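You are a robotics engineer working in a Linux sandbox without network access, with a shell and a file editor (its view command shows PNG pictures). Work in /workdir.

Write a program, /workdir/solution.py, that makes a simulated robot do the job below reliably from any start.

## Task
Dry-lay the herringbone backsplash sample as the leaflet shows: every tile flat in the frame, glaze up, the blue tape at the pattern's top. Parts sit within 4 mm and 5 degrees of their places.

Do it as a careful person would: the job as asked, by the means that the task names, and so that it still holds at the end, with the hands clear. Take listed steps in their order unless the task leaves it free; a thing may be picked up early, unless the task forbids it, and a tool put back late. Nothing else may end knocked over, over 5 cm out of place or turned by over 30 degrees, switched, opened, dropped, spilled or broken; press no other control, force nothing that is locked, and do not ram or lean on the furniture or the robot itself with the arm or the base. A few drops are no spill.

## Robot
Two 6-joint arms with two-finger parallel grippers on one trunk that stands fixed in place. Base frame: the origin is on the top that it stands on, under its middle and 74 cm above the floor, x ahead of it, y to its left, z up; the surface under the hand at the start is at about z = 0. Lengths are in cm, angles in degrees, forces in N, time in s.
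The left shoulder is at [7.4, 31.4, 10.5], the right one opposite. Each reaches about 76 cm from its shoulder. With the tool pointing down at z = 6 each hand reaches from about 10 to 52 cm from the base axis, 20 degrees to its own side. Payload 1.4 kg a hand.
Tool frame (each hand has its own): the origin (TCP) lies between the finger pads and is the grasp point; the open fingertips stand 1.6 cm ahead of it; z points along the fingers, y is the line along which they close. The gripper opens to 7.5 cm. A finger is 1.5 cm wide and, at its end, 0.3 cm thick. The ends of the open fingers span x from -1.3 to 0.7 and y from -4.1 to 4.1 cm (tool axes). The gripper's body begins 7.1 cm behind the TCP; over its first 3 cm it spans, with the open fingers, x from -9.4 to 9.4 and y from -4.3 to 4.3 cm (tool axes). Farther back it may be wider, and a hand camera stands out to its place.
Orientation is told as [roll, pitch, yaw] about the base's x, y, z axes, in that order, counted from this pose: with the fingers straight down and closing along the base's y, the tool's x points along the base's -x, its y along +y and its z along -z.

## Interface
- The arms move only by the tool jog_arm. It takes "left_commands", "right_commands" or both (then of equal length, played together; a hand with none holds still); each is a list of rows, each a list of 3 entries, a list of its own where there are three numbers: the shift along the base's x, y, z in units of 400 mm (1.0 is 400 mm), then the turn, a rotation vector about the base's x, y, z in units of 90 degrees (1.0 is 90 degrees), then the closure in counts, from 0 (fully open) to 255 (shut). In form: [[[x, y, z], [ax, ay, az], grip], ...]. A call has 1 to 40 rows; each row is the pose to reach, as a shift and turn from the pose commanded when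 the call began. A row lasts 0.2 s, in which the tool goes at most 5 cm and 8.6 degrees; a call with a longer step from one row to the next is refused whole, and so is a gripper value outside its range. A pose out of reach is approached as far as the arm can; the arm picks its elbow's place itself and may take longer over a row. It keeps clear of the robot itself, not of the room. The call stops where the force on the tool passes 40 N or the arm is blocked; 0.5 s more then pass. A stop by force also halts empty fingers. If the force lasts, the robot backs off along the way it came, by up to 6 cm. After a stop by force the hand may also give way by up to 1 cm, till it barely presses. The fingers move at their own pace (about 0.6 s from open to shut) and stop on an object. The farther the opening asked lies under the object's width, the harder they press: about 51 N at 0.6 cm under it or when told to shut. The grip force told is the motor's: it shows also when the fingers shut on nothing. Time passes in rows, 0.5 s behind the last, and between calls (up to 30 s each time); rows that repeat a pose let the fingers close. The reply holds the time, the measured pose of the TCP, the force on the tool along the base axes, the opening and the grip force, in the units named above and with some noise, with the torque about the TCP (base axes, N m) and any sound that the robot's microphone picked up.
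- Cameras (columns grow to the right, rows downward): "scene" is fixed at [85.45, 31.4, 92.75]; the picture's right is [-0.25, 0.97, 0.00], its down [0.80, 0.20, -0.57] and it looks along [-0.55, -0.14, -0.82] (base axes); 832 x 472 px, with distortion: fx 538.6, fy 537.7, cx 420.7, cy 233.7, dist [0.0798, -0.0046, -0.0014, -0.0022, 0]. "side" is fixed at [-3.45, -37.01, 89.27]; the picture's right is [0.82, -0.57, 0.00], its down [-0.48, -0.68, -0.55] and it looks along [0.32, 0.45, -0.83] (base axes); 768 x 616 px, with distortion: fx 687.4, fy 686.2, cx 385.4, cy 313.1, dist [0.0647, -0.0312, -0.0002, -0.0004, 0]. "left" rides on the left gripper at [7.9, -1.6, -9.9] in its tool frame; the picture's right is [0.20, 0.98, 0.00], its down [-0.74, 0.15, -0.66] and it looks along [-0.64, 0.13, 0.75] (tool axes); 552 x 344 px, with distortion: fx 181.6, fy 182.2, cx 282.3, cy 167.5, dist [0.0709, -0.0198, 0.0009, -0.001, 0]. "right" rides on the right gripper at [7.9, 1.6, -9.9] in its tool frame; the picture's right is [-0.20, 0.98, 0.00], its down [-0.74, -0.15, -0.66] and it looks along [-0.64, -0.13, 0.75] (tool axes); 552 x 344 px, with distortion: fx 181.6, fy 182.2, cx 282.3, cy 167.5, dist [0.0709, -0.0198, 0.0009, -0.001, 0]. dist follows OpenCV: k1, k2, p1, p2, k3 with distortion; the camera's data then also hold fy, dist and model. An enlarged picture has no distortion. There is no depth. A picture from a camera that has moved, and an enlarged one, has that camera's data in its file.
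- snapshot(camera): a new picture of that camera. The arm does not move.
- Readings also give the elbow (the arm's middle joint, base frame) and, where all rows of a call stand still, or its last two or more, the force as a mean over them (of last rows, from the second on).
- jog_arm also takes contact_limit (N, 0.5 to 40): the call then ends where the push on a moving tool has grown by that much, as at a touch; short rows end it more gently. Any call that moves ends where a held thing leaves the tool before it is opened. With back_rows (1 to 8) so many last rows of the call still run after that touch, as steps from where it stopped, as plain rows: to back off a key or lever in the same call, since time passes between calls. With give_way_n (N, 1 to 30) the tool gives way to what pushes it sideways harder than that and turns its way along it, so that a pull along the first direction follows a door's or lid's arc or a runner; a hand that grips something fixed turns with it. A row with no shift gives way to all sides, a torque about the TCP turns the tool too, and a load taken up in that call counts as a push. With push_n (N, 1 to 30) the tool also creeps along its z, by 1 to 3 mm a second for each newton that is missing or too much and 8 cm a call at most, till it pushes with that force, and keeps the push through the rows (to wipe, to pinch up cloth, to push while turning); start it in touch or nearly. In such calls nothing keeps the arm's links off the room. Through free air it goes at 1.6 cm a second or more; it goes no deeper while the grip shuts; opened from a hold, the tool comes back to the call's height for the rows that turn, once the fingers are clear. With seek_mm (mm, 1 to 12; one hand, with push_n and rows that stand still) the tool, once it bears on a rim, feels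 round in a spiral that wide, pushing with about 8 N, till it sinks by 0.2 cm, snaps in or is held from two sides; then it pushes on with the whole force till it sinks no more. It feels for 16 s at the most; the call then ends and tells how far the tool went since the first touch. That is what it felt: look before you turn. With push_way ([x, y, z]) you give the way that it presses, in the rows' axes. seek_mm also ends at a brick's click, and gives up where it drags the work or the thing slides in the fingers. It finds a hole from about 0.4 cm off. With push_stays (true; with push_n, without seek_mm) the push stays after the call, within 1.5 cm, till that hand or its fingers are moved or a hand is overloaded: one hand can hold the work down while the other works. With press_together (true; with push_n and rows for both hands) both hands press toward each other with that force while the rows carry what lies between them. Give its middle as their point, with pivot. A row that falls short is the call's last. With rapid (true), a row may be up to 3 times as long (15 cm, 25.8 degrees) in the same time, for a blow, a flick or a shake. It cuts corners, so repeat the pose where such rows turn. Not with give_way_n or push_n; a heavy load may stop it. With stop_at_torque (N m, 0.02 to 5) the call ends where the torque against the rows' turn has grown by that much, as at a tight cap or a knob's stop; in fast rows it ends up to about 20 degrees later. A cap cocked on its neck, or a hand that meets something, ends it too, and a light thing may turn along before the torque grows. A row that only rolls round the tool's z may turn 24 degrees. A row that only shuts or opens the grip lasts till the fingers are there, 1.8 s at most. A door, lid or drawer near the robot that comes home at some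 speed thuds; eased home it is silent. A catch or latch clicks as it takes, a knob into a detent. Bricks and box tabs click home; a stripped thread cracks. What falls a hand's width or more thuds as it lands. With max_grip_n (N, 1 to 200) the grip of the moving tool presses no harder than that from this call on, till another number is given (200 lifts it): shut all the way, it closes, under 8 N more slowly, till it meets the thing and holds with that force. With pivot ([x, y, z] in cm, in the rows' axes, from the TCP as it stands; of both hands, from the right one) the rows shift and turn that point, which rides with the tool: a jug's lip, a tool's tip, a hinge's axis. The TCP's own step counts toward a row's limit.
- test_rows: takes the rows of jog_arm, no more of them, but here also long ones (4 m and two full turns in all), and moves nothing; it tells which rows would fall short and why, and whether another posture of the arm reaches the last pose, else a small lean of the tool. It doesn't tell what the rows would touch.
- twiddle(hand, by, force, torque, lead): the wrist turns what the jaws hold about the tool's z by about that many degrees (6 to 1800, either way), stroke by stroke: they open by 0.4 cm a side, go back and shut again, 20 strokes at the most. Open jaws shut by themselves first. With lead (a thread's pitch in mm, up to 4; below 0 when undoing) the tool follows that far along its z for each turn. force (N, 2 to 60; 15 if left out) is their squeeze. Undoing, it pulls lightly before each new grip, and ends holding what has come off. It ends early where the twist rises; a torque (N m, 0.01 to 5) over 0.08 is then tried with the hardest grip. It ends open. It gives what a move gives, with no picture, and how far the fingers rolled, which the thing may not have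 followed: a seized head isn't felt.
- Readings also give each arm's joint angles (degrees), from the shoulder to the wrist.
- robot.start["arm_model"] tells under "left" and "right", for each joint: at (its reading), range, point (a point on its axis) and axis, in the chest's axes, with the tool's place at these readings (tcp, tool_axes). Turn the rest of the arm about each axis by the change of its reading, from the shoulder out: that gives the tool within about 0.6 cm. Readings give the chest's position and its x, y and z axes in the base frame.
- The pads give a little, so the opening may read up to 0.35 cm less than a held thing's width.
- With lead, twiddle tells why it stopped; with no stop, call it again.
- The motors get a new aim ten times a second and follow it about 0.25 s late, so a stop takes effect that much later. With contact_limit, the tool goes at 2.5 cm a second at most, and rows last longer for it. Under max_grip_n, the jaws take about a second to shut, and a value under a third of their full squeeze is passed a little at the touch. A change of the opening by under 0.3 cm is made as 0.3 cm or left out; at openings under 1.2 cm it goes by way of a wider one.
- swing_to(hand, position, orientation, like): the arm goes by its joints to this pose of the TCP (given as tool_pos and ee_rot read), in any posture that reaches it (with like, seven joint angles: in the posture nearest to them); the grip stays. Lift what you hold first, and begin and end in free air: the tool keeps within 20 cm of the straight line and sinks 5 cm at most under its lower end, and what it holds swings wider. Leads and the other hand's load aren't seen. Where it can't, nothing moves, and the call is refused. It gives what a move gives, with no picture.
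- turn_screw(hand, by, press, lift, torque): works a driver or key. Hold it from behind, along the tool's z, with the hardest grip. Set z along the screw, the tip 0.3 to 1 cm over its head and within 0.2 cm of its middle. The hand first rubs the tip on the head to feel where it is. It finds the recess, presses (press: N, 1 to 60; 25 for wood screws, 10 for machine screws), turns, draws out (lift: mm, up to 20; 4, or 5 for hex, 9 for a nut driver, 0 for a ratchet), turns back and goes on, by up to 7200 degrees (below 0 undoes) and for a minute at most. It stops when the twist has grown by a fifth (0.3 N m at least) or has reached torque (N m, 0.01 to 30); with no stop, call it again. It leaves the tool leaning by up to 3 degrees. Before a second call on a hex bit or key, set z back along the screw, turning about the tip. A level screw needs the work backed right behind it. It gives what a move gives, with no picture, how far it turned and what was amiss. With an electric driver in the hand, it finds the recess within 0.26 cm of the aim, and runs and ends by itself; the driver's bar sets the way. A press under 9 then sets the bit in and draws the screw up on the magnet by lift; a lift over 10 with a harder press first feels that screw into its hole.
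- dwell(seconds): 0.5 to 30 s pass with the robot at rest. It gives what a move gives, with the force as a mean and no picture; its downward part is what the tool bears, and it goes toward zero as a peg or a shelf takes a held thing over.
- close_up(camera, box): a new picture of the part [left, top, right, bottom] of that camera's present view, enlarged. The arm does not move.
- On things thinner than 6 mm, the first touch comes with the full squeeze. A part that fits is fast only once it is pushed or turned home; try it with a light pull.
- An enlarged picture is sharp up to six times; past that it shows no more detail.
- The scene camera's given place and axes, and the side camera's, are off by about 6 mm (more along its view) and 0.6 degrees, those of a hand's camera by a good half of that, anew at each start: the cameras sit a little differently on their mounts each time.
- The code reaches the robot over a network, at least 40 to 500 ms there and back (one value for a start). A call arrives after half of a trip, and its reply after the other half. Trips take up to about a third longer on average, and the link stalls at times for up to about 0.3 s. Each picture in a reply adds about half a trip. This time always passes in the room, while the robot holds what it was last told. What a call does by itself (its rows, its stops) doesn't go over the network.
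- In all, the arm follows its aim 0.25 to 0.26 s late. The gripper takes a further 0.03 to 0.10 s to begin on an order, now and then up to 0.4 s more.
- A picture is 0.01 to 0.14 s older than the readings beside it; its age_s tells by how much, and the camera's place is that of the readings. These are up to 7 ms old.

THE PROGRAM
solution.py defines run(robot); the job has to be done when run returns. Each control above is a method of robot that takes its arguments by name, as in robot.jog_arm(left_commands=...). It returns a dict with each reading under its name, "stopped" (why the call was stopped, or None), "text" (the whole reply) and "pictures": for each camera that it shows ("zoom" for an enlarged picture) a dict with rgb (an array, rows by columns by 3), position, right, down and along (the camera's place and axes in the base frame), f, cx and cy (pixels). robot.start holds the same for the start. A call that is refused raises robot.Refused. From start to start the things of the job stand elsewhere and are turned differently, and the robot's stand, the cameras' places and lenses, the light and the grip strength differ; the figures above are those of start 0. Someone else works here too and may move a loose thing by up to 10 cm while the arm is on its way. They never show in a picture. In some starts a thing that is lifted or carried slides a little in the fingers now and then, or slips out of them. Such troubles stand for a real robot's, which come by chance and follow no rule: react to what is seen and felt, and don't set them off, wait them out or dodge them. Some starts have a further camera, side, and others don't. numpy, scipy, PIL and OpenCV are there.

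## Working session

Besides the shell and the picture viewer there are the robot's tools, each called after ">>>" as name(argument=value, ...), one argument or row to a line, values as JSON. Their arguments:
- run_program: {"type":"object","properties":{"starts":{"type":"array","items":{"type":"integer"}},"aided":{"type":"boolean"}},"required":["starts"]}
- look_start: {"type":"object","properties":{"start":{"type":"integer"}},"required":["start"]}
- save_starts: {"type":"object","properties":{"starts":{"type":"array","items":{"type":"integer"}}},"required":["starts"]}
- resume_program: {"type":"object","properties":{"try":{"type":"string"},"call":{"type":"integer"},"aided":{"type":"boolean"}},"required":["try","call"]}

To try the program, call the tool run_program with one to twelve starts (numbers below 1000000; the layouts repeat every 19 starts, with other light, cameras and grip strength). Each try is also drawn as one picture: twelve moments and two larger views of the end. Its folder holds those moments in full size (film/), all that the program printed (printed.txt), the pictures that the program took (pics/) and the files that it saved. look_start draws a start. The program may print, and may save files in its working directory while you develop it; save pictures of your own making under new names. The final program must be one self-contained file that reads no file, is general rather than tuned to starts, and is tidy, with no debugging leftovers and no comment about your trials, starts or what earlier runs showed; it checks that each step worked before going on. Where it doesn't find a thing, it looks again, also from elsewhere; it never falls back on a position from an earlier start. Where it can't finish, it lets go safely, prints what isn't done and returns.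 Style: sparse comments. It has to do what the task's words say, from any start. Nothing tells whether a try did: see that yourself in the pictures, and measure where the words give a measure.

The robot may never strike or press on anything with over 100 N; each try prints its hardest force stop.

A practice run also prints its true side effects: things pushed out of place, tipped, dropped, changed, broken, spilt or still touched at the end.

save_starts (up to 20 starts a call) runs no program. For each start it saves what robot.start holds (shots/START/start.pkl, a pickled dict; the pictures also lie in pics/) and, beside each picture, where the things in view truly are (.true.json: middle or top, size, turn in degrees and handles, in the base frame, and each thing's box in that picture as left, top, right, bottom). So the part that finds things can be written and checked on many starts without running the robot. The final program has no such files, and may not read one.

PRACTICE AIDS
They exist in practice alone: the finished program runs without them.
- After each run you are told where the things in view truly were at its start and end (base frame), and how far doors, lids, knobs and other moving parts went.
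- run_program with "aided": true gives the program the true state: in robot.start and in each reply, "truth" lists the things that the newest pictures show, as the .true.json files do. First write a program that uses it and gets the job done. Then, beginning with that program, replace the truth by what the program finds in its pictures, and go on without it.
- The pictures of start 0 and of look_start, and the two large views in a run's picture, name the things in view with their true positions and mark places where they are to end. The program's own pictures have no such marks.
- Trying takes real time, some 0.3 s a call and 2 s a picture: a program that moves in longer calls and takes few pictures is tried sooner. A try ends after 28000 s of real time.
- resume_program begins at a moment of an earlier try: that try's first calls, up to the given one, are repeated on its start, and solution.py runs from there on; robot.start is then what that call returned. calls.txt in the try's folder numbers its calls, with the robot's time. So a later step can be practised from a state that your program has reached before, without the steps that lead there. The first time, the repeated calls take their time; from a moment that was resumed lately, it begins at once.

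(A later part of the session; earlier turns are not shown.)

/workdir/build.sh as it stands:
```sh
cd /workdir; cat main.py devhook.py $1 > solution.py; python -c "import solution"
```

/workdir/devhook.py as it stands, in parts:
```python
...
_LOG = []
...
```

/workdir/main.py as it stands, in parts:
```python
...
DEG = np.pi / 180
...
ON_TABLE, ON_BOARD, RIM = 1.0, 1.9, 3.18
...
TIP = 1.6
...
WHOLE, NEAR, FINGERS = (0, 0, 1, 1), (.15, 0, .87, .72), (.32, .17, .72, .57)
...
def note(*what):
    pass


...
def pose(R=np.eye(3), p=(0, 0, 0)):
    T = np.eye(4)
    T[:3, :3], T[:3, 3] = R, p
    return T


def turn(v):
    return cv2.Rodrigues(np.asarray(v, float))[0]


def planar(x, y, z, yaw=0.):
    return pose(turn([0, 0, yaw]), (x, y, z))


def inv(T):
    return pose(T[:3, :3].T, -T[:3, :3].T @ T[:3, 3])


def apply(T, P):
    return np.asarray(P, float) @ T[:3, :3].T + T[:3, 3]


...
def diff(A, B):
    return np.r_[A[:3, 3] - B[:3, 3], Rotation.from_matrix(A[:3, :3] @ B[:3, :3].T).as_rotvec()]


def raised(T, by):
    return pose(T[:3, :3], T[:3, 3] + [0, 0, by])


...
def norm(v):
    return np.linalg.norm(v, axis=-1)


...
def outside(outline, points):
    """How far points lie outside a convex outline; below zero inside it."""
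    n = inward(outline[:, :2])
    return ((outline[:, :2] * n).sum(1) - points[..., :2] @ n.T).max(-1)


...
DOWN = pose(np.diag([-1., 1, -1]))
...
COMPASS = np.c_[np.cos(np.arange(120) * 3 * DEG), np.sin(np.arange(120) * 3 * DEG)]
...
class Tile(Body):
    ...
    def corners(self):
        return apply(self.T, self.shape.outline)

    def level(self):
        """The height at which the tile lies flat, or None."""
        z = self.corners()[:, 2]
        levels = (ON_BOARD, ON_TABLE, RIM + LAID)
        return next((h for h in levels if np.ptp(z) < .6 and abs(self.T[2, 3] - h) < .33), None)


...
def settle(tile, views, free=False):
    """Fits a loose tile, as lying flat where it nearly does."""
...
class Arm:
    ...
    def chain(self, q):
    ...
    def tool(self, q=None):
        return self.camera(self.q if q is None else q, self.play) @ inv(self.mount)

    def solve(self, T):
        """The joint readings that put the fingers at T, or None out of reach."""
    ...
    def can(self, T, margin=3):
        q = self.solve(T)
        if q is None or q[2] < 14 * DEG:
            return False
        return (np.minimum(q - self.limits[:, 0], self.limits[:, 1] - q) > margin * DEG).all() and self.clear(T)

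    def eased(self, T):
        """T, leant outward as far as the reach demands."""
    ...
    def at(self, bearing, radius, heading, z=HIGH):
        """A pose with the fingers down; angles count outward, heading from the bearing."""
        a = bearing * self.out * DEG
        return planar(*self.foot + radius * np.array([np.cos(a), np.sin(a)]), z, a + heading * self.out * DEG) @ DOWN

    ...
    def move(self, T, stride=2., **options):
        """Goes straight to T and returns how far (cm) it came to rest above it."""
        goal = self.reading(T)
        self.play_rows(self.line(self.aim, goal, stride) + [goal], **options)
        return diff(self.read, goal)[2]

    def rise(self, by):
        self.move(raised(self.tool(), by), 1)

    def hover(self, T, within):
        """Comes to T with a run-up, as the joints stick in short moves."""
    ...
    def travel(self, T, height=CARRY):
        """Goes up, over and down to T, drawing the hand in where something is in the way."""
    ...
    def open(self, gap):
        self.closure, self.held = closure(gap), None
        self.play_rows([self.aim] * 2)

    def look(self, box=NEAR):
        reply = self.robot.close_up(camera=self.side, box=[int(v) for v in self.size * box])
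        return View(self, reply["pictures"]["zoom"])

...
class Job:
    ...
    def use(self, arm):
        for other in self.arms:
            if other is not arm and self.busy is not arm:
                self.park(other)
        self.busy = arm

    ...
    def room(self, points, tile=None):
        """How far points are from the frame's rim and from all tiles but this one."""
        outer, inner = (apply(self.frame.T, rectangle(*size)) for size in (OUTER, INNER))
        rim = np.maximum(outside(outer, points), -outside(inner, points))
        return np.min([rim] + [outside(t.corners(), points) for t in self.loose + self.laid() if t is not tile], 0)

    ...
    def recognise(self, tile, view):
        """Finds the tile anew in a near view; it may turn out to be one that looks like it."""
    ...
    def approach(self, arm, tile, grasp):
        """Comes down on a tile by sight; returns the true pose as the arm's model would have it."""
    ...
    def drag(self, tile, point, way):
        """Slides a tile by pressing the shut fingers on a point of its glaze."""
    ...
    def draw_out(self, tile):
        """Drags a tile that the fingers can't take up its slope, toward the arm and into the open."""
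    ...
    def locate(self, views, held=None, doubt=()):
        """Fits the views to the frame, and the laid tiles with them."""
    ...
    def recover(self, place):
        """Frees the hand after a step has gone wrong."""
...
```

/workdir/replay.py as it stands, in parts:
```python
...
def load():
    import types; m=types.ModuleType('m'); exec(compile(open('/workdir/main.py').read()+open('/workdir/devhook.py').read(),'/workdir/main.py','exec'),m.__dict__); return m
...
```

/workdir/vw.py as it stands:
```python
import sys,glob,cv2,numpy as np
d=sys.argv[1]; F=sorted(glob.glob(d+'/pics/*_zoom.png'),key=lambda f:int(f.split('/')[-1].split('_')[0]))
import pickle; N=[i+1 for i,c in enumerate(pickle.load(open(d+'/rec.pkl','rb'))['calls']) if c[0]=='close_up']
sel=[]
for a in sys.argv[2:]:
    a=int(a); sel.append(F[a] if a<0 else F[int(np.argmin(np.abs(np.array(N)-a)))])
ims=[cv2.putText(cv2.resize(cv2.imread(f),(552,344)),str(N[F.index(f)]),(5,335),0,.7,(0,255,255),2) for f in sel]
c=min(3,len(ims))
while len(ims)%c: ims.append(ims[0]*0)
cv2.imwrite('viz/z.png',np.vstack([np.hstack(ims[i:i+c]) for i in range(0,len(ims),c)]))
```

```bash
cd /workdir && tail -n +14 runs/015_start0/log.txt | cut -c1-170 | head -70; echo; grep -vE "held|locate|steer" runs/015_start2/log.txt | cut -c1-170 | sed -n 18,50p; echo; grep -vE "held|locate|steer" runs/015_start5/log.txt | cut -c1-170 | sed -n 18,70p
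```

```text
74 held 1.0 tip [-0.05  0.    0.64] rpy [ 0.   -0.69 -0.05]
75 stage [15.62 -9.25  1.9 ] -100.0
79 held 1.0 tip [-0.06 -0.01  0.64] rpy [ 0.05 -0.36 -0.02]
81 staged -0.0
82 PICK teal top right corner left [15.62 -9.25  1.9 ] 1.9
86 recognise [((0.79), 23, (1.96)), ((0.79), 23, (1.96)), ((1.23), 22, (1.9))]
86 settle 1.0 1.9 [15.67 -9.36  1.9 ] [ 0.04 -0.11  0.    0.02  0.01  0.26]
88 settle 1.0 1.9 [15.59 -9.38  1.91] [-0.08 -0.02  0.01  0.01 -0.   -0.05]
92 grip left 4.71 4.8 51.1 short 0.03
93 held 1.0 tip [-0.04  0.    0.45] rpy [ 0.05 -0.23 -0.04]
96 held 1.0 tip [-0.06 -0.    0.45] rpy [ 0.05 -0.28 -0.02]
96 locate 1.0 1.0 119 [ 0.07  0.07 -0.03  0.06  0.06  0.14]
96 steer [0.01 0.15 2.16 0.11 0.21 0.05] 0.16
99 held 1.0 tip [-0.06  0.    0.46] rpy [ 0.03 -0.35  0.04]
99 locate 1.0 1.0 115 [-0.01 -0.05 -0.02  0.01  0.09 -0.18]
99 steer [ 0.   -0.06  1.35  0.13  0.17 -0.1 ] 0.06
101 held 0.97 tip [-0.05 -0.    0.45] rpy [ 0.06 -0.32  0.04]
101 locate 1.0 1.0 111 [ 0.04 -0.   -0.    0.04  0.06  0.01]
101 steer [ 0.05  0.08  0.36  0.15  0.08 -0.02] 0.09
101 release 0 0.3 [-1.  -0.6  1.7]
104 locate 1.0 1.0 198 [ 0.02  0.01 -0.01  0.06  0.1  -0.01]
104 LAID teal top right corner 1.0 [-0.07  0.1   0.12  0.47  0.46 -0.45]
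104 PICK teal top left corner left [ 13.02 -15.69   1.91] 1.9
106 recognise [((1.23), 13, (1.91)), ((1.0), 11, (3.0))]
106 settle 1.0 1.9 [ 13.15 -15.69   1.91] [ 0.14  0.    0.   -0.   -0.04  0.23]
108 settle 1.0 1.9 [ 13.1  -15.71   1.92] [-0.05 -0.02  0.01 -0.01 -0.01 -0.06]
111 grip left 3.42 3.57 50.8 short 0.03
112 held 1.0 tip [-0.03 -0.02  0.84] rpy [  -0.11    0.51 -179.93]
113 stage [13.62 -9.25  1.9 ] 160.0
115 held 1.0 tip [-0.01 -0.02  0.86] rpy [ -0.04   0.8  179.98]
117 staged 0.06
118 PICK teal top left corner left [13.62 -9.25  1.9 ] 1.9
121 recognise [((1.0), 11, (2.79)), ((1.23), 13, (1.91))]
121 settle 1.0 1.9 [13.74 -9.16  1.91] [ 0.12  0.08  0.01 -0.01  0.01 -0.03]
123 settle 1.0 1.9 [13.74 -9.17  1.92] [-0.   -0.    0.01 -0.01  0.01 -0.02]
127 grip left 3.42 3.57 51.0 short 0.1
128 held 1.0 tip [ 0.01 -0.01  0.47] rpy [ 0.03 -0.34 -0.09]
132 held 1.0 tip [ 0.01 -0.01  0.46] rpy [ 0.02 -0.07 -0.08]
132 locate 0.99 0.99 164 [-0.    0.1   0.04 -0.01  0.03  0.1 ]
132 steer [ 0.02  0.18  2.29 -0.2  -0.19 -0.3 ] 0.2
134 held 0.94 tip [ 0.01 -0.01  0.45] rpy [ 0.    0.01 -0.08]
134 locate 0.98 0.99 166 [ 0.04 -0.06 -0.03 -0.08  0.07 -0.23]
134 steer [ 0.02 -0.09  1.27 -0.03  0.03 -0.33] 0.1
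137 held 0.94 tip [ 0.02 -0.01  0.43] rpy [-0.04  0.45  0.03]
137 locate 0.97 0.97 169 [ 0.03  0.01 -0.04 -0.13  0.05 -0.14]
137 steer [ 0.1   0.06  1.37 -0.24 -0.23  0.06] 0.12
140 held 0.82 tip [ 0.   -0.01  0.48] rpy [ 0.    0.22 -0.02]
140 locate 0.96 0.98 168 [ 0.07 -0.09 -0.06 -0.16  0.06 -0.3 ]
140 steer [ 0.05 -0.01  1.43  0.38  0.02 -0.05] 0.05
142 held 0.97 tip [ 0.01 -0.01  0.48] rpy [ 0.04 -0.43 -0.06]
142 locate 0.95 0.97 141 [ 0.02  0.05 -0.02 -0.1   0.04  0.01]
142 steer [0.01 0.1  0.32 0.58 0.34 0.1 ] 0.1
142 release 2 0.32 [0.1 0.  0.5]
145 locate 0.99 1.0 211 [ 0.04  0.02 -0.1  -0.13  0.    0.01]
145 LAID teal top left corner 1.0 [ 0.04  0.07 -0.   -0.38  0.12 -0.26]
145 PICK white top triangle left [21.74 61.72  1.89] 1.9
147 recognise [((1.08), 11, (1.55))]
147 settle 1.0 1.9 [21.83 61.69  1.89] [ 0.09 -0.03 -0.    0.03  0.03 -0.3 ]
149 settle 1.0 1.9 [21.8  61.72  1.87] [-0.03  0.04 -0.01 -0.01  0.02  0.14]
153 grip left 3.18 3.33 51.1 short 0.04
154 held 0.97 tip [ 0.07 -0.01  0.39] rpy [-0.01 -0.15 -0.19]
158 held 1.0 tip [-0.13 -0.02  0.53] rpy [0.01 0.43 0.05]
158 locate 0.76 0.8 258 [-0.1  -0.03 -0.04 -0.01 -0.13 -0.17]
158 steer [ 0.02 -0.19  2.33  0.88 -0.14 -0.18] 0.2
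163 held 1.0 tip [-0.13 -0.02  0.53] rpy [0.   0.3  0.07]
163 locate 0.83 0.87 205 [-0.02  0.02 -0.06  0.08 -0.12 -0.02]
163 steer [ 0.01 -0.04  1.41  0.25 -0.03 -0.14] 0.05
165 held 0.97 tip [-0.07 -0.02  0.48] rpy [0.   0.05 0.01]
165 locate 0.9 0.93 174 [ 0.    0.01 -0.05  0.15 -0.12  0.03]
165 steer [ 0.01  0.08  0.64  0.05 -0.03 -0.13] 0.08

84 settle 1.0 3.53 [24.98  9.03  3.53] [0.06 0.02 0.   0.01 0.   0.16]
86 settle 1.0 3.53 [24.96  9.03  3.53] [-0.02  0.01  0.    0.01 -0.    0.  ]
92 grip left 4.71 4.8 51.2 short -0.03
105 release 1 0.36 [ 1.8 -1.   0.5]
108 LAID teal top right corner 1.0 [-0.1   0.09  0.16  0.56  0.59 -0.27]
108 PICK teal top left corner left [ -2.36 -13.97   1.  ] 1.0
110 KEYS [('left hand out of reach, approached as far as the arm can', "row 6 (row 6: the arm would meet the robot's body; short by 1.1 cm and 3.0 degrees)"), ('the left 
111 recognise [((1.0), 11, (1.86)), ((1.23), 13, (1.01))]
111 settle 1.0 1.0 [ -2.72 -13.9    1.01] [-0.36  0.06  0.    0.01  0.   -0.49]
112 KEYS [('the left forearm leant on something, up to 17 N', '')]
113 settle 1.0 1.0 [ -2.74 -13.88   1.02] [-0.02  0.02  0.01 -0.    0.02 -0.07]
114 KEYS [('left hand out of reach, approached as far as the arm can', "row 3 (row 3: the arm would meet the robot's body; short by 0.4 cm and 1.0 degrees)"), ('the left 
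115 KEYS [('left hand out of reach, approached as far as the arm can', "row 1 (row 1: the arm would meet the robot's body; short by 0.9 cm and 1.0 degrees)"), ('the left 
116 KEYS [('left hand out of reach, approached as far as the arm can', "row 1 (row 1: the arm would meet the robot's body; short by 0.9 cm and 1.0 degrees)"), ('the left 
117 KEYS [('left hand out of reach, approached as far as the arm can', "row 1 (row 1: the arm would meet the robot's body; short by 0.9 cm and 1.0 degrees)"), ('the left 
118 KEYS [('left hand out of reach, approached as far as the arm can', "row 2 (row 2: the arm would meet the robot's body; short by 0.5 cm and 0.0 degrees)"), ('the left 
118 TROUBLE the fingers met something
119 KEYS [('the left forearm leant on something, up to 11 N', '')]
120 KEYS [('the left forearm leant on something, up to 9 N', '')]
120 PICK teal top left corner left [ -2.74 -13.88   1.02] 1.0
121 KEYS [('left hand out of reach, approached as far as the arm can', "row 3 (row 3: the arm would meet the robot's body; short by 0.9 cm and 0.0 degrees)"), ('the left 
122 recognise [((1.07), 11, (1.91)), ((1.23), 13, (1.01))]
122 settle 1.0 1.0 [ -2.76 -13.87   1.01] [-0.02  0.01 -0.01 -0.   -0.01  0.12]
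123 KEYS [('the left forearm leant on something, up to 17 N', '')]
124 settle 1.0 1.0 [ -2.76 -13.86   1.02] [-0.    0.    0.01  0.    0.02 -0.06]
125 KEYS [('left hand out of reach, approached as far as the arm can', "row 3 (row 3: the arm would meet the robot's body; short by 0.3 cm and 0.0 degrees)"), ('the left 
126 KEYS [('left hand out of reach, approached as far as the arm can', "row 1 (row 1: the arm would meet the robot's body; short by 0.6 cm and 1.0 degrees)"), ('the left 
127 KEYS [('left hand out of reach, approached as far as the arm can', "row 1 (row 1: the arm would meet the robot's body; short by 0.5 cm and 1.0 degrees)"), ('the left 
128 KEYS [('left hand out of reach, approached as far as the arm can', "row 1 (row 1: the arm would meet the robot's body; short by 0.6 cm and 1.0 degrees)"), ('the left 
129 KEYS [('left hand out of reach, approached as far as the arm can', "row 5 (row 5: the arm would meet the robot's body; short by 0.6 cm and 0.0 degrees)"), ('the left 
129 TROUBLE the fingers met something
130 KEYS [('the left forearm leant on something, up to 12 N', '')]
131 KEYS [('the left forearm leant on something, up to 11 N', '')]

84 settle 1.0 1.9 [23.09 -5.76  1.9 ] [ 0.08  0.13 -0.   -0.01  0.03  0.16]
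86 settle 1.0 1.9 [23.07 -5.78  1.89] [-0.02 -0.02 -0.01 -0.02  0.05 -0.06]
89 grip left 4.72 4.8 50.3 short 0.12
101 release 1 0.37 [ 2.  -1.5  0.6]
104 LAID teal top right corner 1.0 [-0.02  0.01  0.08  1.7   0.07  0.47]
104 PICK teal top left corner left [52.58 51.62  1.65] None
107 recognise []
107 settle 1.0 None [52.72 51.34  1.72] [ 0.14 -0.29  0.06 -0.83 -0.94 -1.05]
109 settle 1.0 None [52.69 51.31  1.73] [-0.03 -0.03  0.01  0.22 -0.19 -0.11]
112 grip left 0.0 3.57 38.2 short 0.01
112 TROUBLE the fingers missed it
113 PICK teal top left corner left [52.69 51.31  1.73] None
115 recognise [((1.15), 11, (1.91)), ((1.23), 13, (1.02))]
115 settle 1.0 1.0 [54.38 52.7   1.01] [  1.69   1.39  -0.72   0.46 -17.63   5.71]
115 TROUBLE it lies otherwise than it did
117 PICK teal top left corner None [54.38 52.7   1.01] 1.0
117 draw [54.38 52.7   1.01] [-0. -0.  1.] [54.38 52.7   1.01] [-4.76 -2.75] [[54.33 56.46  1.02]
 [52.16 49.67  1.01]
 [56.64 51.98  1.01]]
120 recognise []
120 settle 1.0 1.0 [54.44 52.75  0.99] [ 0.06  0.05 -0.02 -0.04  0.03  0.08]
122 settle 0.98 1.0 [54.46 52.76  0.98] [ 0.02  0.01 -0.   -0.01  0.02  0.29]
124 dragged 22 0 [5.3 3.1 5. ] [ 2.    1.06 -0.45  0.04 -0.09 -0.  ]
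127 rescan 1 2 []
127 PICK teal top left corner right [ 23.92 -23.89   1.93] 1.9
130 recognise [((1.23), 13, (1.91)), ((1.0), 11, (2.99))]
130 settle 1.0 1.9 [ 23.97 -23.95   1.91] [ 0.05 -0.06 -0.02  0.02  0.01 -0.06]
132 settle 1.0 1.9 [ 23.98 -23.95   1.91] [ 0.01 -0.    0.01  0.   -0.    0.02]
136 grip right 3.43 3.57 50.2 short -0.02
138 stage [23.01 -5.89  1.9 ] -60.0
142 staged 0.0
143 PICK teal top left corner left [23.01 -5.89  1.9 ] 1.9
147 recognise [((1.0), 11, (2.75)), ((1.23), 13, (1.91))]
147 settle 1.0 1.9 [23.06 -5.82  1.9 ] [ 0.05  0.07  0.    0.   -0.   -0.14]
149 settle 1.0 1.9 [23.02 -5.84  1.91] [-0.04 -0.02  0.   -0.   -0.01 -0.07]
155 grip left 3.41 3.57 50.2 short 0.1
168 release 1 0.32 [ 1.7 -1.1  0.5]
171 LAID teal top left corner 1.0 [ 0.   -0.07 -0.03 -0.01  0.53 -0.2 ]
171 PICK white top triangle left [22.01 59.62  1.6 ] None
174 recognise [((1.08), 11, (1.42))]
174 settle 1.0 None [22.07 59.37  1.55] [ 0.06 -0.25 -0.05  0.75 -0.55 -0.53]
176 settle 1.0 None [22.13 59.39  1.75] [ 0.06  0.02  0.2  -0.36  0.22 -0.04]
179 grip left 3.2 3.33 49.6 short 0.06
196 release 2 1.09 [ 2.  -1.2  1.3]
199 LAID white top triangle 1.0 [ 0.05  0.07  0.09 -0.37  0.32 -0.59]
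cpu 10
```

```bash
cd /workdir && python - <<'EOF'
import pickle,numpy as np
r=pickle.load(open('runs/015_start5/rec.pkl','rb'))
print(r['calls'][123][2]['text'][:600]); print(np.round([np.array(x[0])*40 for x in r['calls'][123][1]['left_commands']],1).tolist())
print([x for x in r['calls'][123][2] if not x.startswith(('left_','right_'))])
print(r['calls'][122][2]['left_tool_pos'],r['calls'][122][2]['time'])
print(r['calls'][126][2].get('truth')[:2])
EOF
python vw.py runs/015_start5 107 109 115 120 122 127 174 176 180
```

```text
time: 215.4
left_tool_pos: [52.01, 50.86, 2.58]
left_ee_rot: [-0.1, -27.4, 25.7]
left_wrist_force: [5.3, 3.1, 5.0]
left_mean force: [6.33, 3.6, 5.17]
left_moment: [0.07, -0.06, 0.02]
left_finger_gap: 0.0
left_grasp_force: 34.6
left_joint angles: [-24.3, 39.1, 0.0, 76.2, 37.3, 90.5, 1.2]
left_elbow: [23.01, 37.71, 31.0]
right_tool_pos: [22.15, -38.04, 17.15]
right_ee_rot: [-2.7, -1.7, -23.3]
right_wrist_force: [0.5, -0.1, 0.3]
right_mean force: [0.22, -0.13, 0.07]
right_moment: [0.02, -0.03, -0.03]
right_finger_gap: 5.84
right_grasp_force: 0.0
right_joint angles: [-23.8, -11.0, 0.0, 103.7, 85.6
[[0.0, 0.0, 0.0], [0.0, 0.0, 0.0], [0.0, 0.0, 0.0], [0.0, 0.0, 0.0], [0.0, 0.0, 0.0], [-0.4, -0.2, -0.0], [-0.9, -0.5, -0.0], [-1.3, -0.7, -0.0], [-1.7, -1.0, -0.0], [-2.1, -1.2, -0.0], [-2.6, -1.5, -0.0], [-3.0, -1.7, -0.1], [-3.4, -2.0, -0.1], [-3.9, -2.2, -0.1], [-4.3, -2.5, -0.1], [-4.7, -2.7, -0.1], [-4.7, -2.7, -0.1], [-4.7, -2.7, -0.1]]
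['stopped', 'text', 'time', "left joints allow a turn about the tool's z of", 'chest position', 'chest axes', 'truth', 'pictures']
[54.74, 52.56, 3.15] 211.1
[{'name': 'tile sample frame', 'centre': [34.5, 14.5, 2.1], 'size': [25.0, 28.5, 2.3], 'yaw': -90.0, 'tilt': 0, 'foot_top_z': [0.9, 3.2]}, {'name': 'white triangle tile', 'centre': [21.6, 58.3, 1.5], 'size': [4.7, 4.7, 1.0], 'yaw': -87.0, 'tilt': 27, 'foot_top_z': [0.0, 3.1]}]
```

View /workdir/viz/z.png

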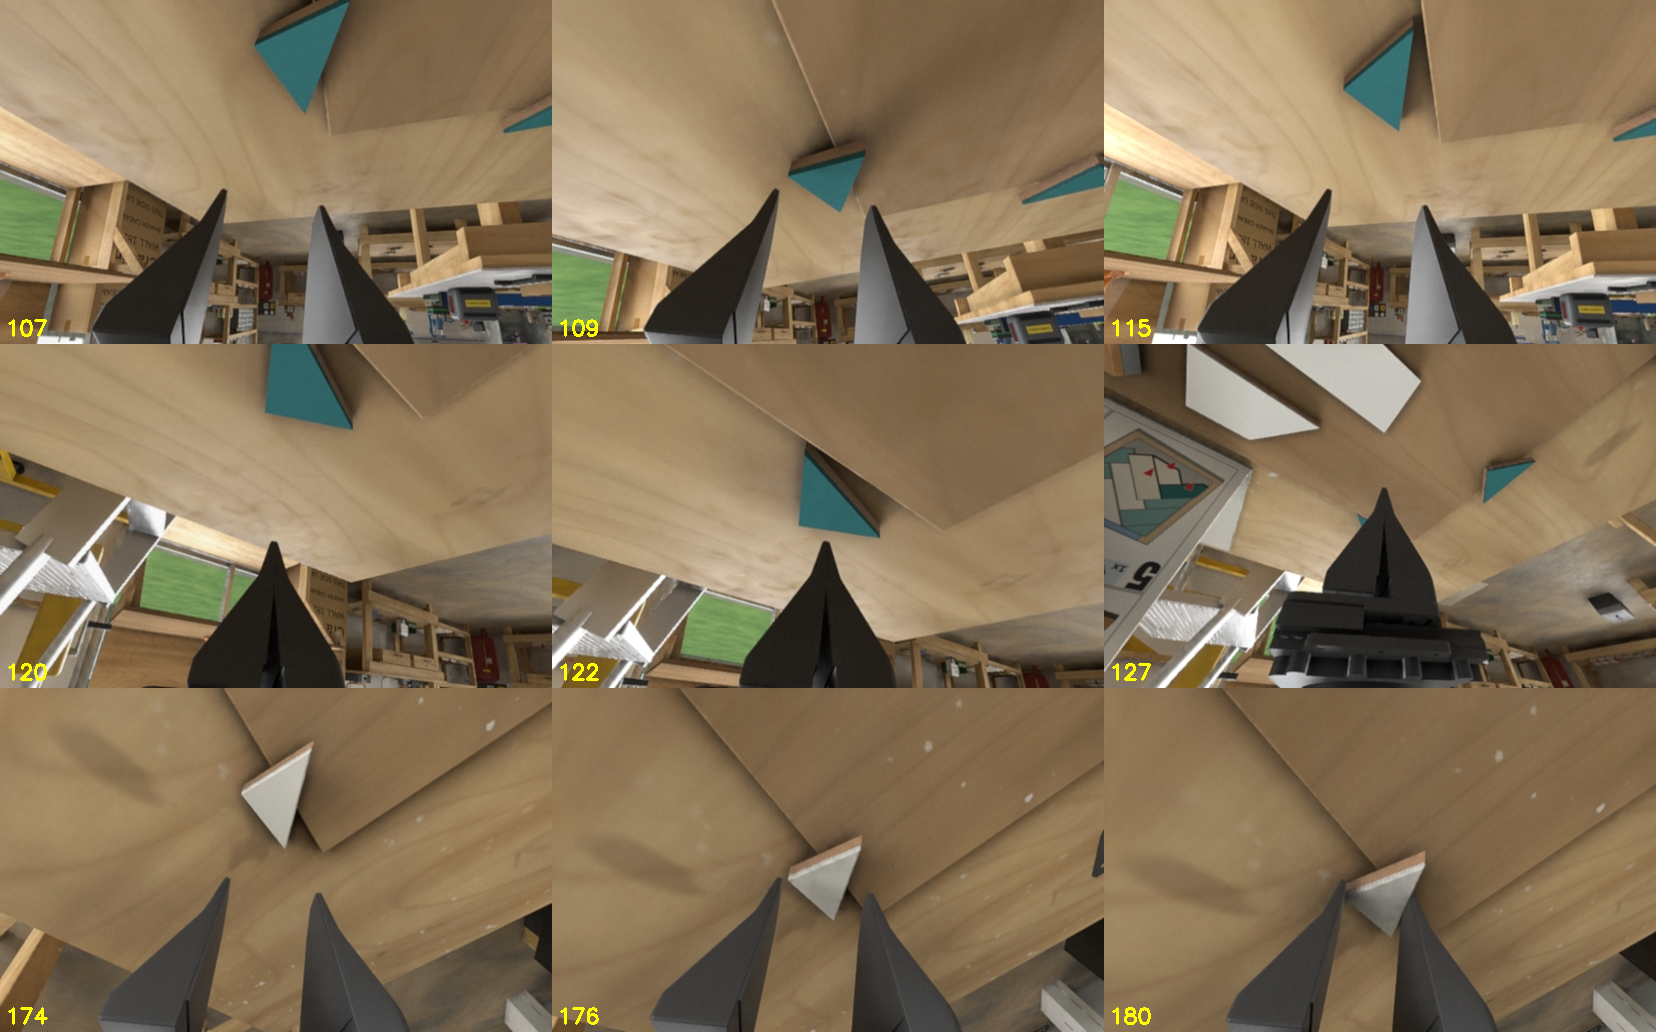

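```bash
cd /workdir && cat > x2.py <<'EOF'
def _work(self):
    global PRESS
    for arm in self.arms:
        self.use(arm); arm.open(0)
        p=apply(self.frame.T,(-5*np.sign(apply(inv(self.frame.T),np.r_[arm.foot,0])[0])*-1,-4,0)); p[2]=2.53
        out=p[:2]-arm.foot
        T=planar(*p,np.arctan2(out[1],out[0]))@DOWN@pose(turn([0,-4*DEG,0]))@pose(p=(-.7,0,-TIP))
        if not arm.can(T): note('cannot'); continue
        arm.travel(raised(T,1))
        for h in (.3,.15,0,-.15,-.3,-.5):
            s=arm.move(raised(T,h),.2); v=arm.look(WHOLE); self.locate([v]); _LOG.pop()
            note('touch',arm.side,h,'short',s,'tip z',apply(v.T@inv(arm.mount),(.7,0,TIP))[2]-2.53,arm.force)
        arm.rise(3)
    for t in [t for t in self.loose if not t.level()]:
        try: self.draw_out(t)
        except Trouble as e: note('TROUBLE',e); self.recover(None)
    flat=sorted([t for t in self.loose if t.level()==ON_BOARD and t.shape.area<40],key=lambda t:-self.room(t.corners(),t).min())[:3]
    for t,PRESS in zip(flat,(2,4,7)):
        way=max((2*w for w in COMPASS[::10]),key=lambda w:self.room(t.corners()[:,:2]+w,t).min()-.3*outside(self.board,t.T[:2,3]+w))
        self.drag(t,np.zeros(3),way); T=t.T; arm=self.busy
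        arm.move(raised(arm.tool(),1)); v=arm.look(); self.recognise(t,v); sh=settle(t,[v])
        note('DRAG',PRESS,way,sh,diff(t.T,T)*[1,1,1,57,57,57])
Job.work=_work
EOF
sh build.sh x2.py
```

```text
(no output)
```

>>> run_program(
  starts=[1,5,13],
  aided=true,
)

```text
start 1: the program ran to its end; ended at 225 s after 137 calls; force stops 0; side effects: none; picture: runs/016_start1/film.png
truly, at the start (base frame, cm): tile sample frame middle [34.5, 14.5, 2.1], turned -90.0 degrees; white triangle tile middle [24.2, 58.6, 1.4], turned 60.0 degrees; teal triangle tile middle [53.9, 48.3, 0.9], turned -114.0 degrees; teal cut tile middle [40.3, -27.1, 1.4], turned 9.0 degrees; white cut tile middle [38.5, 37.7, 1.4], turned -90.0 degrees; teal cut tile middle [38.5, -7.4, 1.4], turned -90.0 degrees; teal cut tile middle [46.5, -4.9, 1.4], turned -90.0 degrees; white whole tile middle [30.5, 37.7, 1.4], turned -90.0 degrees; teal cut tile middle [17.7, 37.1, 1.4], turned -67.0 degrees; teal cut tile middle [46.5, -15.3, 1.4], turned -90.0 degrees; white whole tile middle [30.5, -8.7, 1.4], turned -90.0 degrees; teal cut tile middle [22.5, -6.8, 1.4], turned -90.0 degrees; white cut tile middle [46.5, 35.2, 1.4], turned -90.0 degrees; teal triangle tile middle [18.5, -21.7, 1.4], turned 91.0 degrees; teal triangle tile middle [43.6, 52.7, 1.4], turned 135.0 degrees; tile parts board middle [34.5, 14.5, 0.5], turned -90.0 degrees
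truly, at the end (base frame, cm): tile sample frame middle [34.5, 14.5, 2.1], turned -90.0 degrees; white triangle tile middle [24.2, 59.8, 1.1], turned 59.0 degrees; teal triangle tile middle [49.8, 46.9, 1.4], turned -118.0 degrees; teal cut tile middle [40.3, -28.3, 1.4], turned 8.0 degrees; white cut tile middle [38.5, 37.7, 1.4], turned -90.0 degrees; teal cut tile middle [38.5, -7.4, 1.4], turned -90.0 degrees; teal cut tile middle [46.5, -4.9, 1.4], turned -90.0 degrees; white whole tile middle [30.5, 37.7, 1.4], turned -90.0 degrees; teal cut tile middle [17.7, 37.1, 1.4], turned -67.0 degrees; teal cut tile middle [46.5, -15.3, 1.4], turned -90.0 degrees; white whole tile middle [30.5, -8.7, 1.4], turned -90.0 degrees; teal cut tile middle [22.5, -6.8, 1.4], turned -90.0 degrees; white cut tile middle [46.5, 35.2, 1.4], turned -90.0 degrees; teal triangle tile middle [18.5, -21.7, 1.4], turned 91.0 degrees; teal triangle tile middle [43.6, 52.7, 1.4], turned 135.0 degrees; tile parts board middle [34.5, 14.5, 0.5], turned -90.0 degrees

start 5: the program ran to its end; ended at 293 s after 174 calls; force stops 0; side effects: none; picture: runs/016_start5/film.png
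truly, at the start (base frame, cm): tile sample frame middle [34.5, 14.5, 2.1], turned -90.0 degrees; white triangle tile middle [21.6, 58.3, 1.5], turned -87.0 degrees; teal triangle tile middle [53.3, 51.0, 1.0], turned -112.0 degrees; teal cut tile middle [38.5, -19.7, 1.4], turned -90.0 degrees; white cut tile middle [38.5, 37.7, 1.4], turned -90.0 degrees; teal cut tile middle [38.5, -7.4, 1.4], turned -90.0 degrees; teal cut tile middle [46.5, -4.9, 1.4], turned -90.0 degrees; white whole tile middle [30.5, 37.7, 1.4], turned -90.0 degrees; teal cut tile middle [20.1, 35.9, 1.4], turned -124.0 degrees; teal cut tile middle [46.5, -15.3, 1.4], turned -90.0 degrees; white whole tile middle [30.5, -8.7, 1.4], turned -90.0 degrees; teal cut tile middle [15.3, -2.2, 1.1], turned -103.0 degrees; white cut tile middle [46.5, 35.2, 1.4], turned -90.0 degrees; teal triangle tile middle [23.7, -23.7, 1.4], turned 41.0 degrees; teal triangle tile middle [37.4, 59.4, 1.4], turned -130.0 degrees; tile parts board middle [34.5, 14.5, 0.5], turned -90.0 degrees
truly, at the end (base frame, cm): tile sample frame middle [34.5, 14.5, 2.1], turned -90.0 degrees; white triangle tile middle [22.9, 54.5, 1.4], turned -89.0 degrees; teal triangle tile middle [49.1, 49.8, 1.4], turned -112.0 degrees; teal cut tile middle [38.5, -19.7, 1.4], turned -90.0 degrees; white cut tile middle [38.5, 37.7, 1.4], turned -90.0 degrees; teal cut tile middle [38.5, -7.4, 1.4], turned -90.0 degrees; teal cut tile middle [45.6, -5.1, 1.4], turned -90.0 degrees; white whole tile middle [30.5, 37.7, 1.4], turned -90.0 degrees; teal cut tile middle [20.1, 35.9, 1.4], turned -124.0 degrees; teal cut tile middle [46.5, -15.3, 1.4], turned -90.0 degrees; white whole tile middle [30.5, -8.7, 1.4], turned -90.0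 degrees; teal cut tile middle [18.9, -3.6, 1.4], turned -123.0 degrees; white cut tile middle [46.5, 35.2, 1.4], turned -90.0 degrees; teal triangle tile middle [23.7, -24.9, 1.4], turned 41.0 degrees; teal triangle tile middle [37.6, 60.0, 0.4], turned -142.0 degrees; tile parts board middle [34.5, 14.5, 0.5], turned -90.0 degrees

start 13: the program ran to its end; ended at 221 s after 139 calls; force stops 0; side effects: none; picture: runs/016_start13/film.png
truly, at the start (base frame, cm): tile sample frame middle [34.5, -25.5, 2.1], turned -90.0 degrees; white triangle tile middle [30.0, 13.9, 1.4], turned 48.0 degrees; teal triangle tile middle [52.5, 7.7, 1.4], turned 79.0 degrees; teal cut tile middle [38.5, -59.7, 1.4], turned -90.0 degrees; white cut tile middle [38.5, -2.3, 1.4], turned -90.0 degrees; teal cut tile middle [38.5, -47.4, 1.4], turned -90.0 degrees; teal cut tile middle [46.5, -44.9, 1.4], turned -90.0 degrees; white whole tile middle [30.5, -2.3, 1.4], turned -90.0 degrees; teal cut tile middle [22.5, -3.6, 1.4], turned -90.0 degrees; teal cut tile middle [49.4, -57.4, 1.4], turned -130.0 degrees; white whole tile middle [30.5, -48.7, 1.4], turned -90.0 degrees; teal cut tile middle [15.8, -42.4, 1.2], turned 0.0 degrees; white cut tile middle [46.5, -4.8, 1.4], turned -90.0 degrees; teal triangle tile middle [18.0, -59.4, 1.4], turned -114.0 degrees; teal triangle tile middle [41.7, 15.4, 1.4], turned -170.0 degrees; tile parts board middle [34.5, -25.5, 0.5], turned -90.0 degrees
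truly, at the end (base frame, cm): tile sample frame middle [34.5, -25.5, 2.1], turned -90.0 degrees; white triangle tile middle [29.9, 14.9, 1.4], turned 48.0 degrees; teal triangle tile middle [52.5, 7.7, 1.4], turned 80.0 degrees; teal cut tile middle [38.5, -59.7, 1.4], turned -90.0 degrees; white cut tile middle [38.5, -2.3, 1.4], turned -90.0 degrees; teal cut tile middle [38.5, -47.4, 1.4], turned -90.0 degrees; teal cut tile middle [46.5, -44.9, 1.4], turned -90.0 degrees; white whole tile middle [30.5, -2.3, 1.4], turned -90.0 degrees; teal cut tile middle [22.5, -3.6, 1.4], turned -90.0 degrees; teal cut tile middle [49.4, -57.4, 1.4], turned -130.0 degrees; white whole tile middle [30.5, -48.7, 1.4], turned -90.0 degrees; teal cut tile middle [15.8, -42.4, 1.2], turned -1.0 degrees; white cut tile middle [46.5, -4.8, 1.4], turned -90.0 degrees; teal triangle tile middle [16.6, -59.4, 1.3], turned -113.0 degrees; teal triangle tile middle [42.1, 16.3, 1.4], turned -169.0 degrees; tile parts board middle [34.5, -25.5, 0.5], turned -90.0 degrees
```

```bash
cd /workdir && for d in runs/016*; do grep -A2 -E "touch|draw|DRAG|dragged|rescan|TROUBLE|KEYS|Trace" $d/log.txt | grep -vE "settle|recognise|^--" | cut -c1-200; echo; done
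```

```text
69 touch left 0.3 short 0.01 tip z 0.36 [0.4 0.2 1.4]
71 touch left 0.15 short 0.03 tip z 0.22 [-0.1  0.3  1.3]
73 touch left 0 short 0.06 tip z 0.09 [-0.3  0.2  0.9]
75 touch left -0.15 short 0.07 tip z -0.05 [-1.   1.   0.9]
77 touch left -0.3 short 0.13 tip z -0.13 [-0.3 -1.2  4. ]
79 touch left -0.5 short 0.29 tip z -0.13 [-0.8  0.9  8.4]
82 cannot
82 draw [52.65 49.69  1.5 ] [0.3  0.09 0.95] [51.32 48.07  2.08] [-5.31 -1.42] [[52.93 53.41  1.05]
 [50.28 46.95  2.52]
 [54.74 48.7   0.94]]
92 dragged 6 70 [7.7 3.3 5.5] [ 1.37  0.3  -0.47  0.01 -0.06  0.01]
95 rescan 1 2 []
105 dragged 6 0 [-1.7 -1.8  4.9] [-0.09 -0.51 -0.54 -0.02 -0.   -0.  ]
108 DRAG 2 [0. 2.] 1.0 [ -0.13  -0.48  -0.69 -12.2   -1.43  -0.19]
118 dragged 6 0 [-1.6  1.5  4.7] [-0.03  0.77 -0.35  0.04 -0.   -0.01]
121 DRAG 4 [-0. -2.] 1.0 [-0.02  0.86  0.   -0.01  0.02 -0.61]
125 KEYS [('right hand out of reach, approached as far as the arm can', "row 3 (row 3: the arm would meet the robot's body; short by 0.4 cm and 0.0 degrees)")]
127 KEYS [('right hand out of reach, approached as far as the arm can', "row 1 (row 1: the arm would meet the robot's body; short by 1.8 cm and 1.0 degrees)")]
128 KEYS [('right hand out of reach, approached as far as the arm can', "row 1 (row 1: the arm would meet the robot's body; short by 1.1 cm and 1.0 degrees)")]
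129 KEYS [('right hand out of reach, approached as far as the arm can', "row 1 (row 1: the arm would meet the robot's body; short by 1.3 cm and 1.0 degrees)")]
130 KEYS [('right hand out of reach, approached as far as the arm can', "row 1 (row 1: the arm would meet the robot's body; short by 1.3 cm and 1.0 degrees)")]
131 KEYS [('right hand out of reach, approached as far as the arm can', "row 1 (row 1: the arm would meet the robot's body; short by 0.0 cm and 0.0 degrees)")]
132 KEYS [('right hand out of reach, approached as far as the arm can', "row 1 (row 1: the arm would meet the robot's body; short by 2.2 cm and 1.0 degrees)")]
132 dragged 6 0 [ 0.8 -0.3  0.1] [ 0.18  1.98  2.14 -0.01 -0.    0.  ]
135 DRAG 7 [-0. -2.] 1.0 [ 0.02  2.04  0.01  0.01 -0.01  0.  ]
cpu 8

68 touch right 0.3 short 0.06 tip z 0.34 [ 0.2 -0.7  1.1]
70 touch right 0.15 short 0.13 tip z 0.25 [-1.6  0.1  0.1]
72 touch right 0 short 0.09 tip z 0.07 [-0.8  1.2  0.2]
74 touch right -0.15 short 0.13 tip z -0.07 [-1.2  0.9  0.9]
76 touch right -0.3 short 0.13 tip z -0.17 [-1.1  0.6  3.2]
78 touch right -0.5 short 0.3 tip z -0.17 [1.3 0.7 8.7]
81 cannot
81 draw [ 15.84 -42.58   1.8 ] [-0.14  0.    0.99] [ 20.1  -40.67   2.39] [ 5.31 -1.42] [[ 13.3  -40.02   1.43]
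 [  9.66 -43.64   0.92]
 [ 10.79 -44.79   1.08]
89 dragged 6 0 [-1.4  1.5  0.6] [ 0.03  0.03 -1.4   0.    0.   -0.  ]
92 rescan 1 1 []
92 draw [53.02  7.9   1.35] [ 0.5  -0.11  0.86] [51.7   8.18  2.15] [-5.31  1.42] [[53.21  4.19  0.78]
 [54.83 11.14  0.72]
 [51.03  8.37  2.56]]
97 TROUBLE it lies otherwise than it did
107 dragged 6 0 [ 1.3 -1.5  1. ] [ 0.16  0.06 -0.57  0.   -0.01  0.  ]
110 DRAG 2 [-2.  0.] 1.0 [  0.39   0.05  -0.17  -0.5  -16.68   0.73]
121 dragged 6 0 [-4.2 -0.2  5.2] [-0.51 -0.73 -0.35 -0.04  0.02  0.01]
124 DRAG 4 [1.   1.73] 1.0 [-0.54 -0.8  -0.01  0.    0.01  0.95]
134 dragged 6 0 [ 1.  -3.9  8.8] [ 0.18 -1.3  -0.27 -0.06 -0.    0.01]
137 DRAG 7 [0. 2.] 1.0 [ 0.12 -1.18 -0.38  0.79 -1.31  0.48]
cpu 8

69 touch left 0.3 short 0.1 tip z 0.43 [-0.1 -0.9 -0.2]
71 touch left 0.15 short 0.1 tip z 0.29 [ 0.  -0.8  0.4]
73 touch left 0 short 0.1 tip z 0.15 [-1.   0.8  1. ]
75 touch left -0.15 short 0.12 tip z 0.01 [-0.3  1.2  0.9]
77 touch left -0.3 short 0.14 tip z -0.12 [-0.5 -0.7 -0.1]
79 touch left -0.5 short 0.29 tip z -0.14 [ 2.6 -0.6  7.9]
86 touch right 0.3 short -0.02 tip z 0.27 [-0.7 -2.  -0.7]
88 touch right 0.15 short 0.11 tip z 0.29 [-1.4  0.   1.8]
90 touch right 0 short -0.06 tip z -0.12 [3.3 5.6 1.1]
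92 touch right -0.15 short 0.03 tip z -0.05 [-4.3 -7.7 -1. ]
94 touch right -0.3 short 0.07 tip z -0.18 [1.9 2.3 2.8]
96 touch right -0.5 short 0.24 tip z -0.18 [3.1 3.3 5.9]
97 draw [52.52 51.63  1.66] [ 0.32 -0.01  0.95] [51.21 49.95  2.09] [-5.31 -1.42] [[52.77 55.38  1.62]
 [50.19 48.78  2.42]
 [54.6  50.73  0.94]]
106 dragged 14 0 [7.  2.8 6.3] [ 1.51  0.53 -0.69  0.02 -0.07 -0.  ]
109 rescan 1 3 []
109 draw [21.97 59.6   1.61] [0.01 0.47 0.88] [23.   58.12  2.39] [ 1.42 -5.31] [[23.45 61.05  0.82]
 [18.74 60.84  0.99]
 [23.72 56.89  3.03]]
118 dragged 6 0 [1.4 3.7 6.4] [ 0.    0.8  -0.54  0.04  0.   -0.01]
121 rescan 2 2 [('white', 11, array([23.28, 55.72,  1.51])), ('teal', 13, array([48.51, 50.33,  1.55]))]
121 draw [14.72 -2.62  1.51] [-0.16 -0.    0.99] [17.13 -0.83  1.91] [ 4.76 -2.75] [[17.72 -0.65  2.01]
 [14.99  3.71  1.56]
 [13.64  2.83  1.34]
130 dragged 6 0 [-2.2  1.9  6. ] [-0.71  0.43 -0.37  0.02  0.04 -0.01]
133 rescan 1 0 []
144 dragged 6 0 [-3.1 -1.9  0.2] [-0.06 -0.01 -0.94 -0.    0.   -0.  ]
147 DRAG 2 [1.   1.73] 1.0 [ -0.97  -0.72  -0.31 -37.81  -1.69  -4.45]
156 dragged 6 0 [1.2 1.8 6.3] [-0.06  0.6  -0.37  0.04  0.   -0.01]
159 DRAG 4 [-0. -2.] 1.0 [ 0.07  0.79  0.01  0.01 -0.02 -0.06]
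169 dragged 14 0 [6.2 1.7 8.9] [ 1.49  0.22 -0.55  0.01 -0.07  0.01]
172 DRAG 7 [-2.  0.] 0.19 [ 0.   -0.09 -0.   -0.   -0.    0.58]
cpu 8
```

```bash
cd /workdir && cat > x3.py <<'EOF'
def _work(self):
    arm=self.arms[0]; self.use(arm); arm.open(0)
    flat=[t for t in self.loose if t.level()==ON_BOARD and 24<norm(t.T[:2,3]-arm.foot)<42]
    pick=[t for t in flat if t.shape.colour=='white'][:2]+[t for t in flat if t.shape.colour=='teal'][:2]
    for t,lean in zip(pick,(0,5,0,5)):
        p=t.T[:3,3]; out=p[:2]-arm.foot
        T=planar(*p,np.arctan2(out[1],out[0]))@DOWN@pose(turn([0,-lean*DEG,0]))@pose(p=(-.7,0,-TIP))
        g=inv(t.T)@T; T=self.approach(arm,t,g)@g; arm.hover(raised(T,.3),.1)
        for h in (-.35,-.5):
            s=arm.move(raised(T,h),.2); v=arm.look(); vT=v.T; settle(t,[v],True)
            note('touch',t.shape.colour,lean,h,'short',s,'tip by sight',apply(inv(t.T)@v.T@inv(arm.mount),(.7,0,TIP))[2],'by model',apply(arm.tool(),(.7,0,TIP))[2]-1.9,arm.force)
        arm.rise(3)
    arm.obstacles=None
    def test(stop):
        q=arm.solve(arm.eased(arm.at(*stop)))
        d=diff(arm.chain(q)[0],arm.aim)
        return self.robot.test_rows(**{arm.side+'_commands':[[(d[:3]/40).tolist(),(d[3:]/(90*DEG)).tolist(),255]]})
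    if self.frame.T[1,3]<0: return
    for heading in (0,45,90,115,-45,-90,-115):
        arm.travel(arm.at(-10,26,heading,9))
        for z in (3,8):
            r=test((-10,8,heading,z)); note('own',heading,z,r['text'][:330] )
    for heading in (0,60,-60):
        for radius in (24,32,42):
            arm.travel(arm.at(-55,radius,heading,9))
            r=test((-100,radius,heading,5)); note('pole',heading,radius,r['text'][:250])
Job.work=_work
EOF
sh build.sh x3.py
```

```text
(no output)
```

>>> run_program(
  starts=[8,4],
)

```text
start 8: the program ran to its end; ended at 231 s after 150 calls; force stops 0; side effects: none; picture: runs/017_start8/film.png
truly, at the start (base frame, cm): tile sample frame middle [31.9, 15.8, 2.1], turned -91.0 degrees; white triangle tile middle [25.8, 52.0, 1.4], turned -17.0 degrees; teal triangle tile middle [49.5, 52.0, 1.4], turned 53.0 degrees; teal cut tile middle [35.1, -25.3, 1.4], turned 141.0 degrees; white cut tile middle [36.4, 38.8, 1.4], turned -91.0 degrees; teal cut tile middle [35.5, -6.2, 1.4], turned -91.0 degrees; teal cut tile middle [43.5, -3.9, 1.4], turned -91.0 degrees; white whole tile middle [28.4, 39.1, 1.4], turned -91.0 degrees; teal cut tile middle [20.4, 37.9, 1.4], turned -91.0 degrees; teal cut tile middle [47.6, -14.5, 1.4], turned -175.0 degrees; white whole tile middle [27.5, -7.4, 1.4], turned -91.0 degrees; teal cut tile middle [19.5, -5.3, 1.4], turned -91.0 degrees; white cut tile middle [44.4, 36.2, 1.4], turned -91.0 degrees; teal triangle tile middle [22.1, -24.1, 1.4], turned -173.0 degrees; teal triangle tile middle [35.6, 55.2, 1.4], turned 156.0 degrees; tile parts board middle [31.9, 15.8, 0.5], turned -91.0 degrees
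truly, at the end (base frame, cm): tile sample frame middle [31.9, 15.8, 2.1], turned -91.0 degrees; white triangle tile middle [25.8, 52.0, 1.4], turned -17.0 degrees; teal triangle tile middle [49.5, 52.0, 1.4], turned 53.0 degrees; teal cut tile middle [35.1, -25.3, 1.4], turned 141.0 degrees; white cut tile middle [36.4, 38.8, 1.4], turned -91.0 degrees; teal cut tile middle [35.5, -6.2, 1.4], turned -91.0 degrees; teal cut tile middle [43.5, -3.9, 1.4], turned -91.0 degrees; white whole tile middle [28.4, 39.1, 1.4], turned -91.0 degrees; teal cut tile middle [20.4, 37.9, 1.4], turned -91.0 degrees; teal cut tile middle [47.6, -14.5, 1.4], turned -175.0 degrees; white whole tile middle [27.5, -7.4, 1.4], turned -91.0 degrees; teal cut tile middle [19.5, -5.3, 1.4], turned -91.0 degrees; white cut tile middle [44.3, 36.2, 1.4], turned -91.0 degrees; teal triangle tile middle [22.1, -24.1, 1.4], turned -173.0 degrees; teal triangle tile middle [35.6, 55.2, 1.4], turned 156.0 degrees; tile parts board middle [31.9, 15.8, 0.5], turned -91.0 degrees

start 4: the program ran to its end; ended at 189 s after 112 calls; force stops 0; side effects: none; picture: runs/017_start4/film.png
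truly, at the start (base frame, cm): tile sample frame middle [33.5, -25.3, 2.1], turned -89.0 degrees; white triangle tile middle [24.6, 19.1, 1.4], turned 125.0 degrees; teal triangle tile middle [46.1, 11.5, 1.4], turned -122.0 degrees; teal cut tile middle [36.3, -66.8, 1.4], turned -178.0 degrees; white cut tile middle [37.2, -2.1, 1.4], turned -89.0 degrees; teal cut tile middle [37.8, -47.1, 1.4], turned -89.0 degrees; teal cut tile middle [45.8, -44.5, 1.4], turned -89.0 degrees; white whole tile middle [29.2, -2.1, 1.4], turned -89.0 degrees; teal cut tile middle [21.2, -3.5, 1.4], turned -89.0 degrees; teal cut tile middle [45.9, -55.0, 1.4], turned -89.0 degrees; white whole tile middle [29.8, -48.6, 1.4], turned -89.0 degrees; teal cut tile middle [18.5, -42.5, 1.4], turned -3.0 degrees; white cut tile middle [45.3, -4.5, 1.4], turned -89.0 degrees; teal triangle tile middle [19.0, -66.5, 1.4], turned 127.0 degrees; teal triangle tile middle [37.1, 10.8, 1.4], turned -89.0 degrees; black bar pull middle [23.0, 55.0, 8.5], turned -95.0 degrees
truly, at the end (base frame, cm): tile sample frame middle [33.5, -25.3, 2.1], turned -89.0 degrees; white triangle tile middle [24.6, 19.1, 1.4], turned 125.0 degrees; teal triangle tile middle [46.1, 11.5, 1.4], turned -122.0 degrees; teal cut tile middle [36.3, -66.8, 1.4], turned -178.0 degrees; white cut tile middle [37.2, -2.1, 1.4], turned -89.0 degrees; teal cut tile middle [37.8, -47.1, 1.4], turned -89.0 degrees; teal cut tile middle [45.8, -44.5, 1.4], turned -89.0 degrees; white whole tile middle [29.2, -2.1, 1.4], turned -89.0 degrees; teal cut tile middle [21.2, -3.5, 1.4], turned -89.0 degrees; teal cut tile middle [45.9, -55.0, 1.4], turned -89.0 degrees; white whole tile middle [29.8, -48.6, 1.4], turned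 -89.0 degrees; teal cut tile middle [18.5, -42.5, 1.4], turned -3.0 degrees; white cut tile middle [45.3, -4.5, 1.4], turned -89.0 degrees; teal triangle tile middle [19.0, -66.5, 1.4], turned 127.0 degrees; teal triangle tile middle [37.1, 10.8, 1.4], turned -89.0 degrees; black bar pull middle [23.0, 55.0, 8.5], turned -95.0 degrees
```

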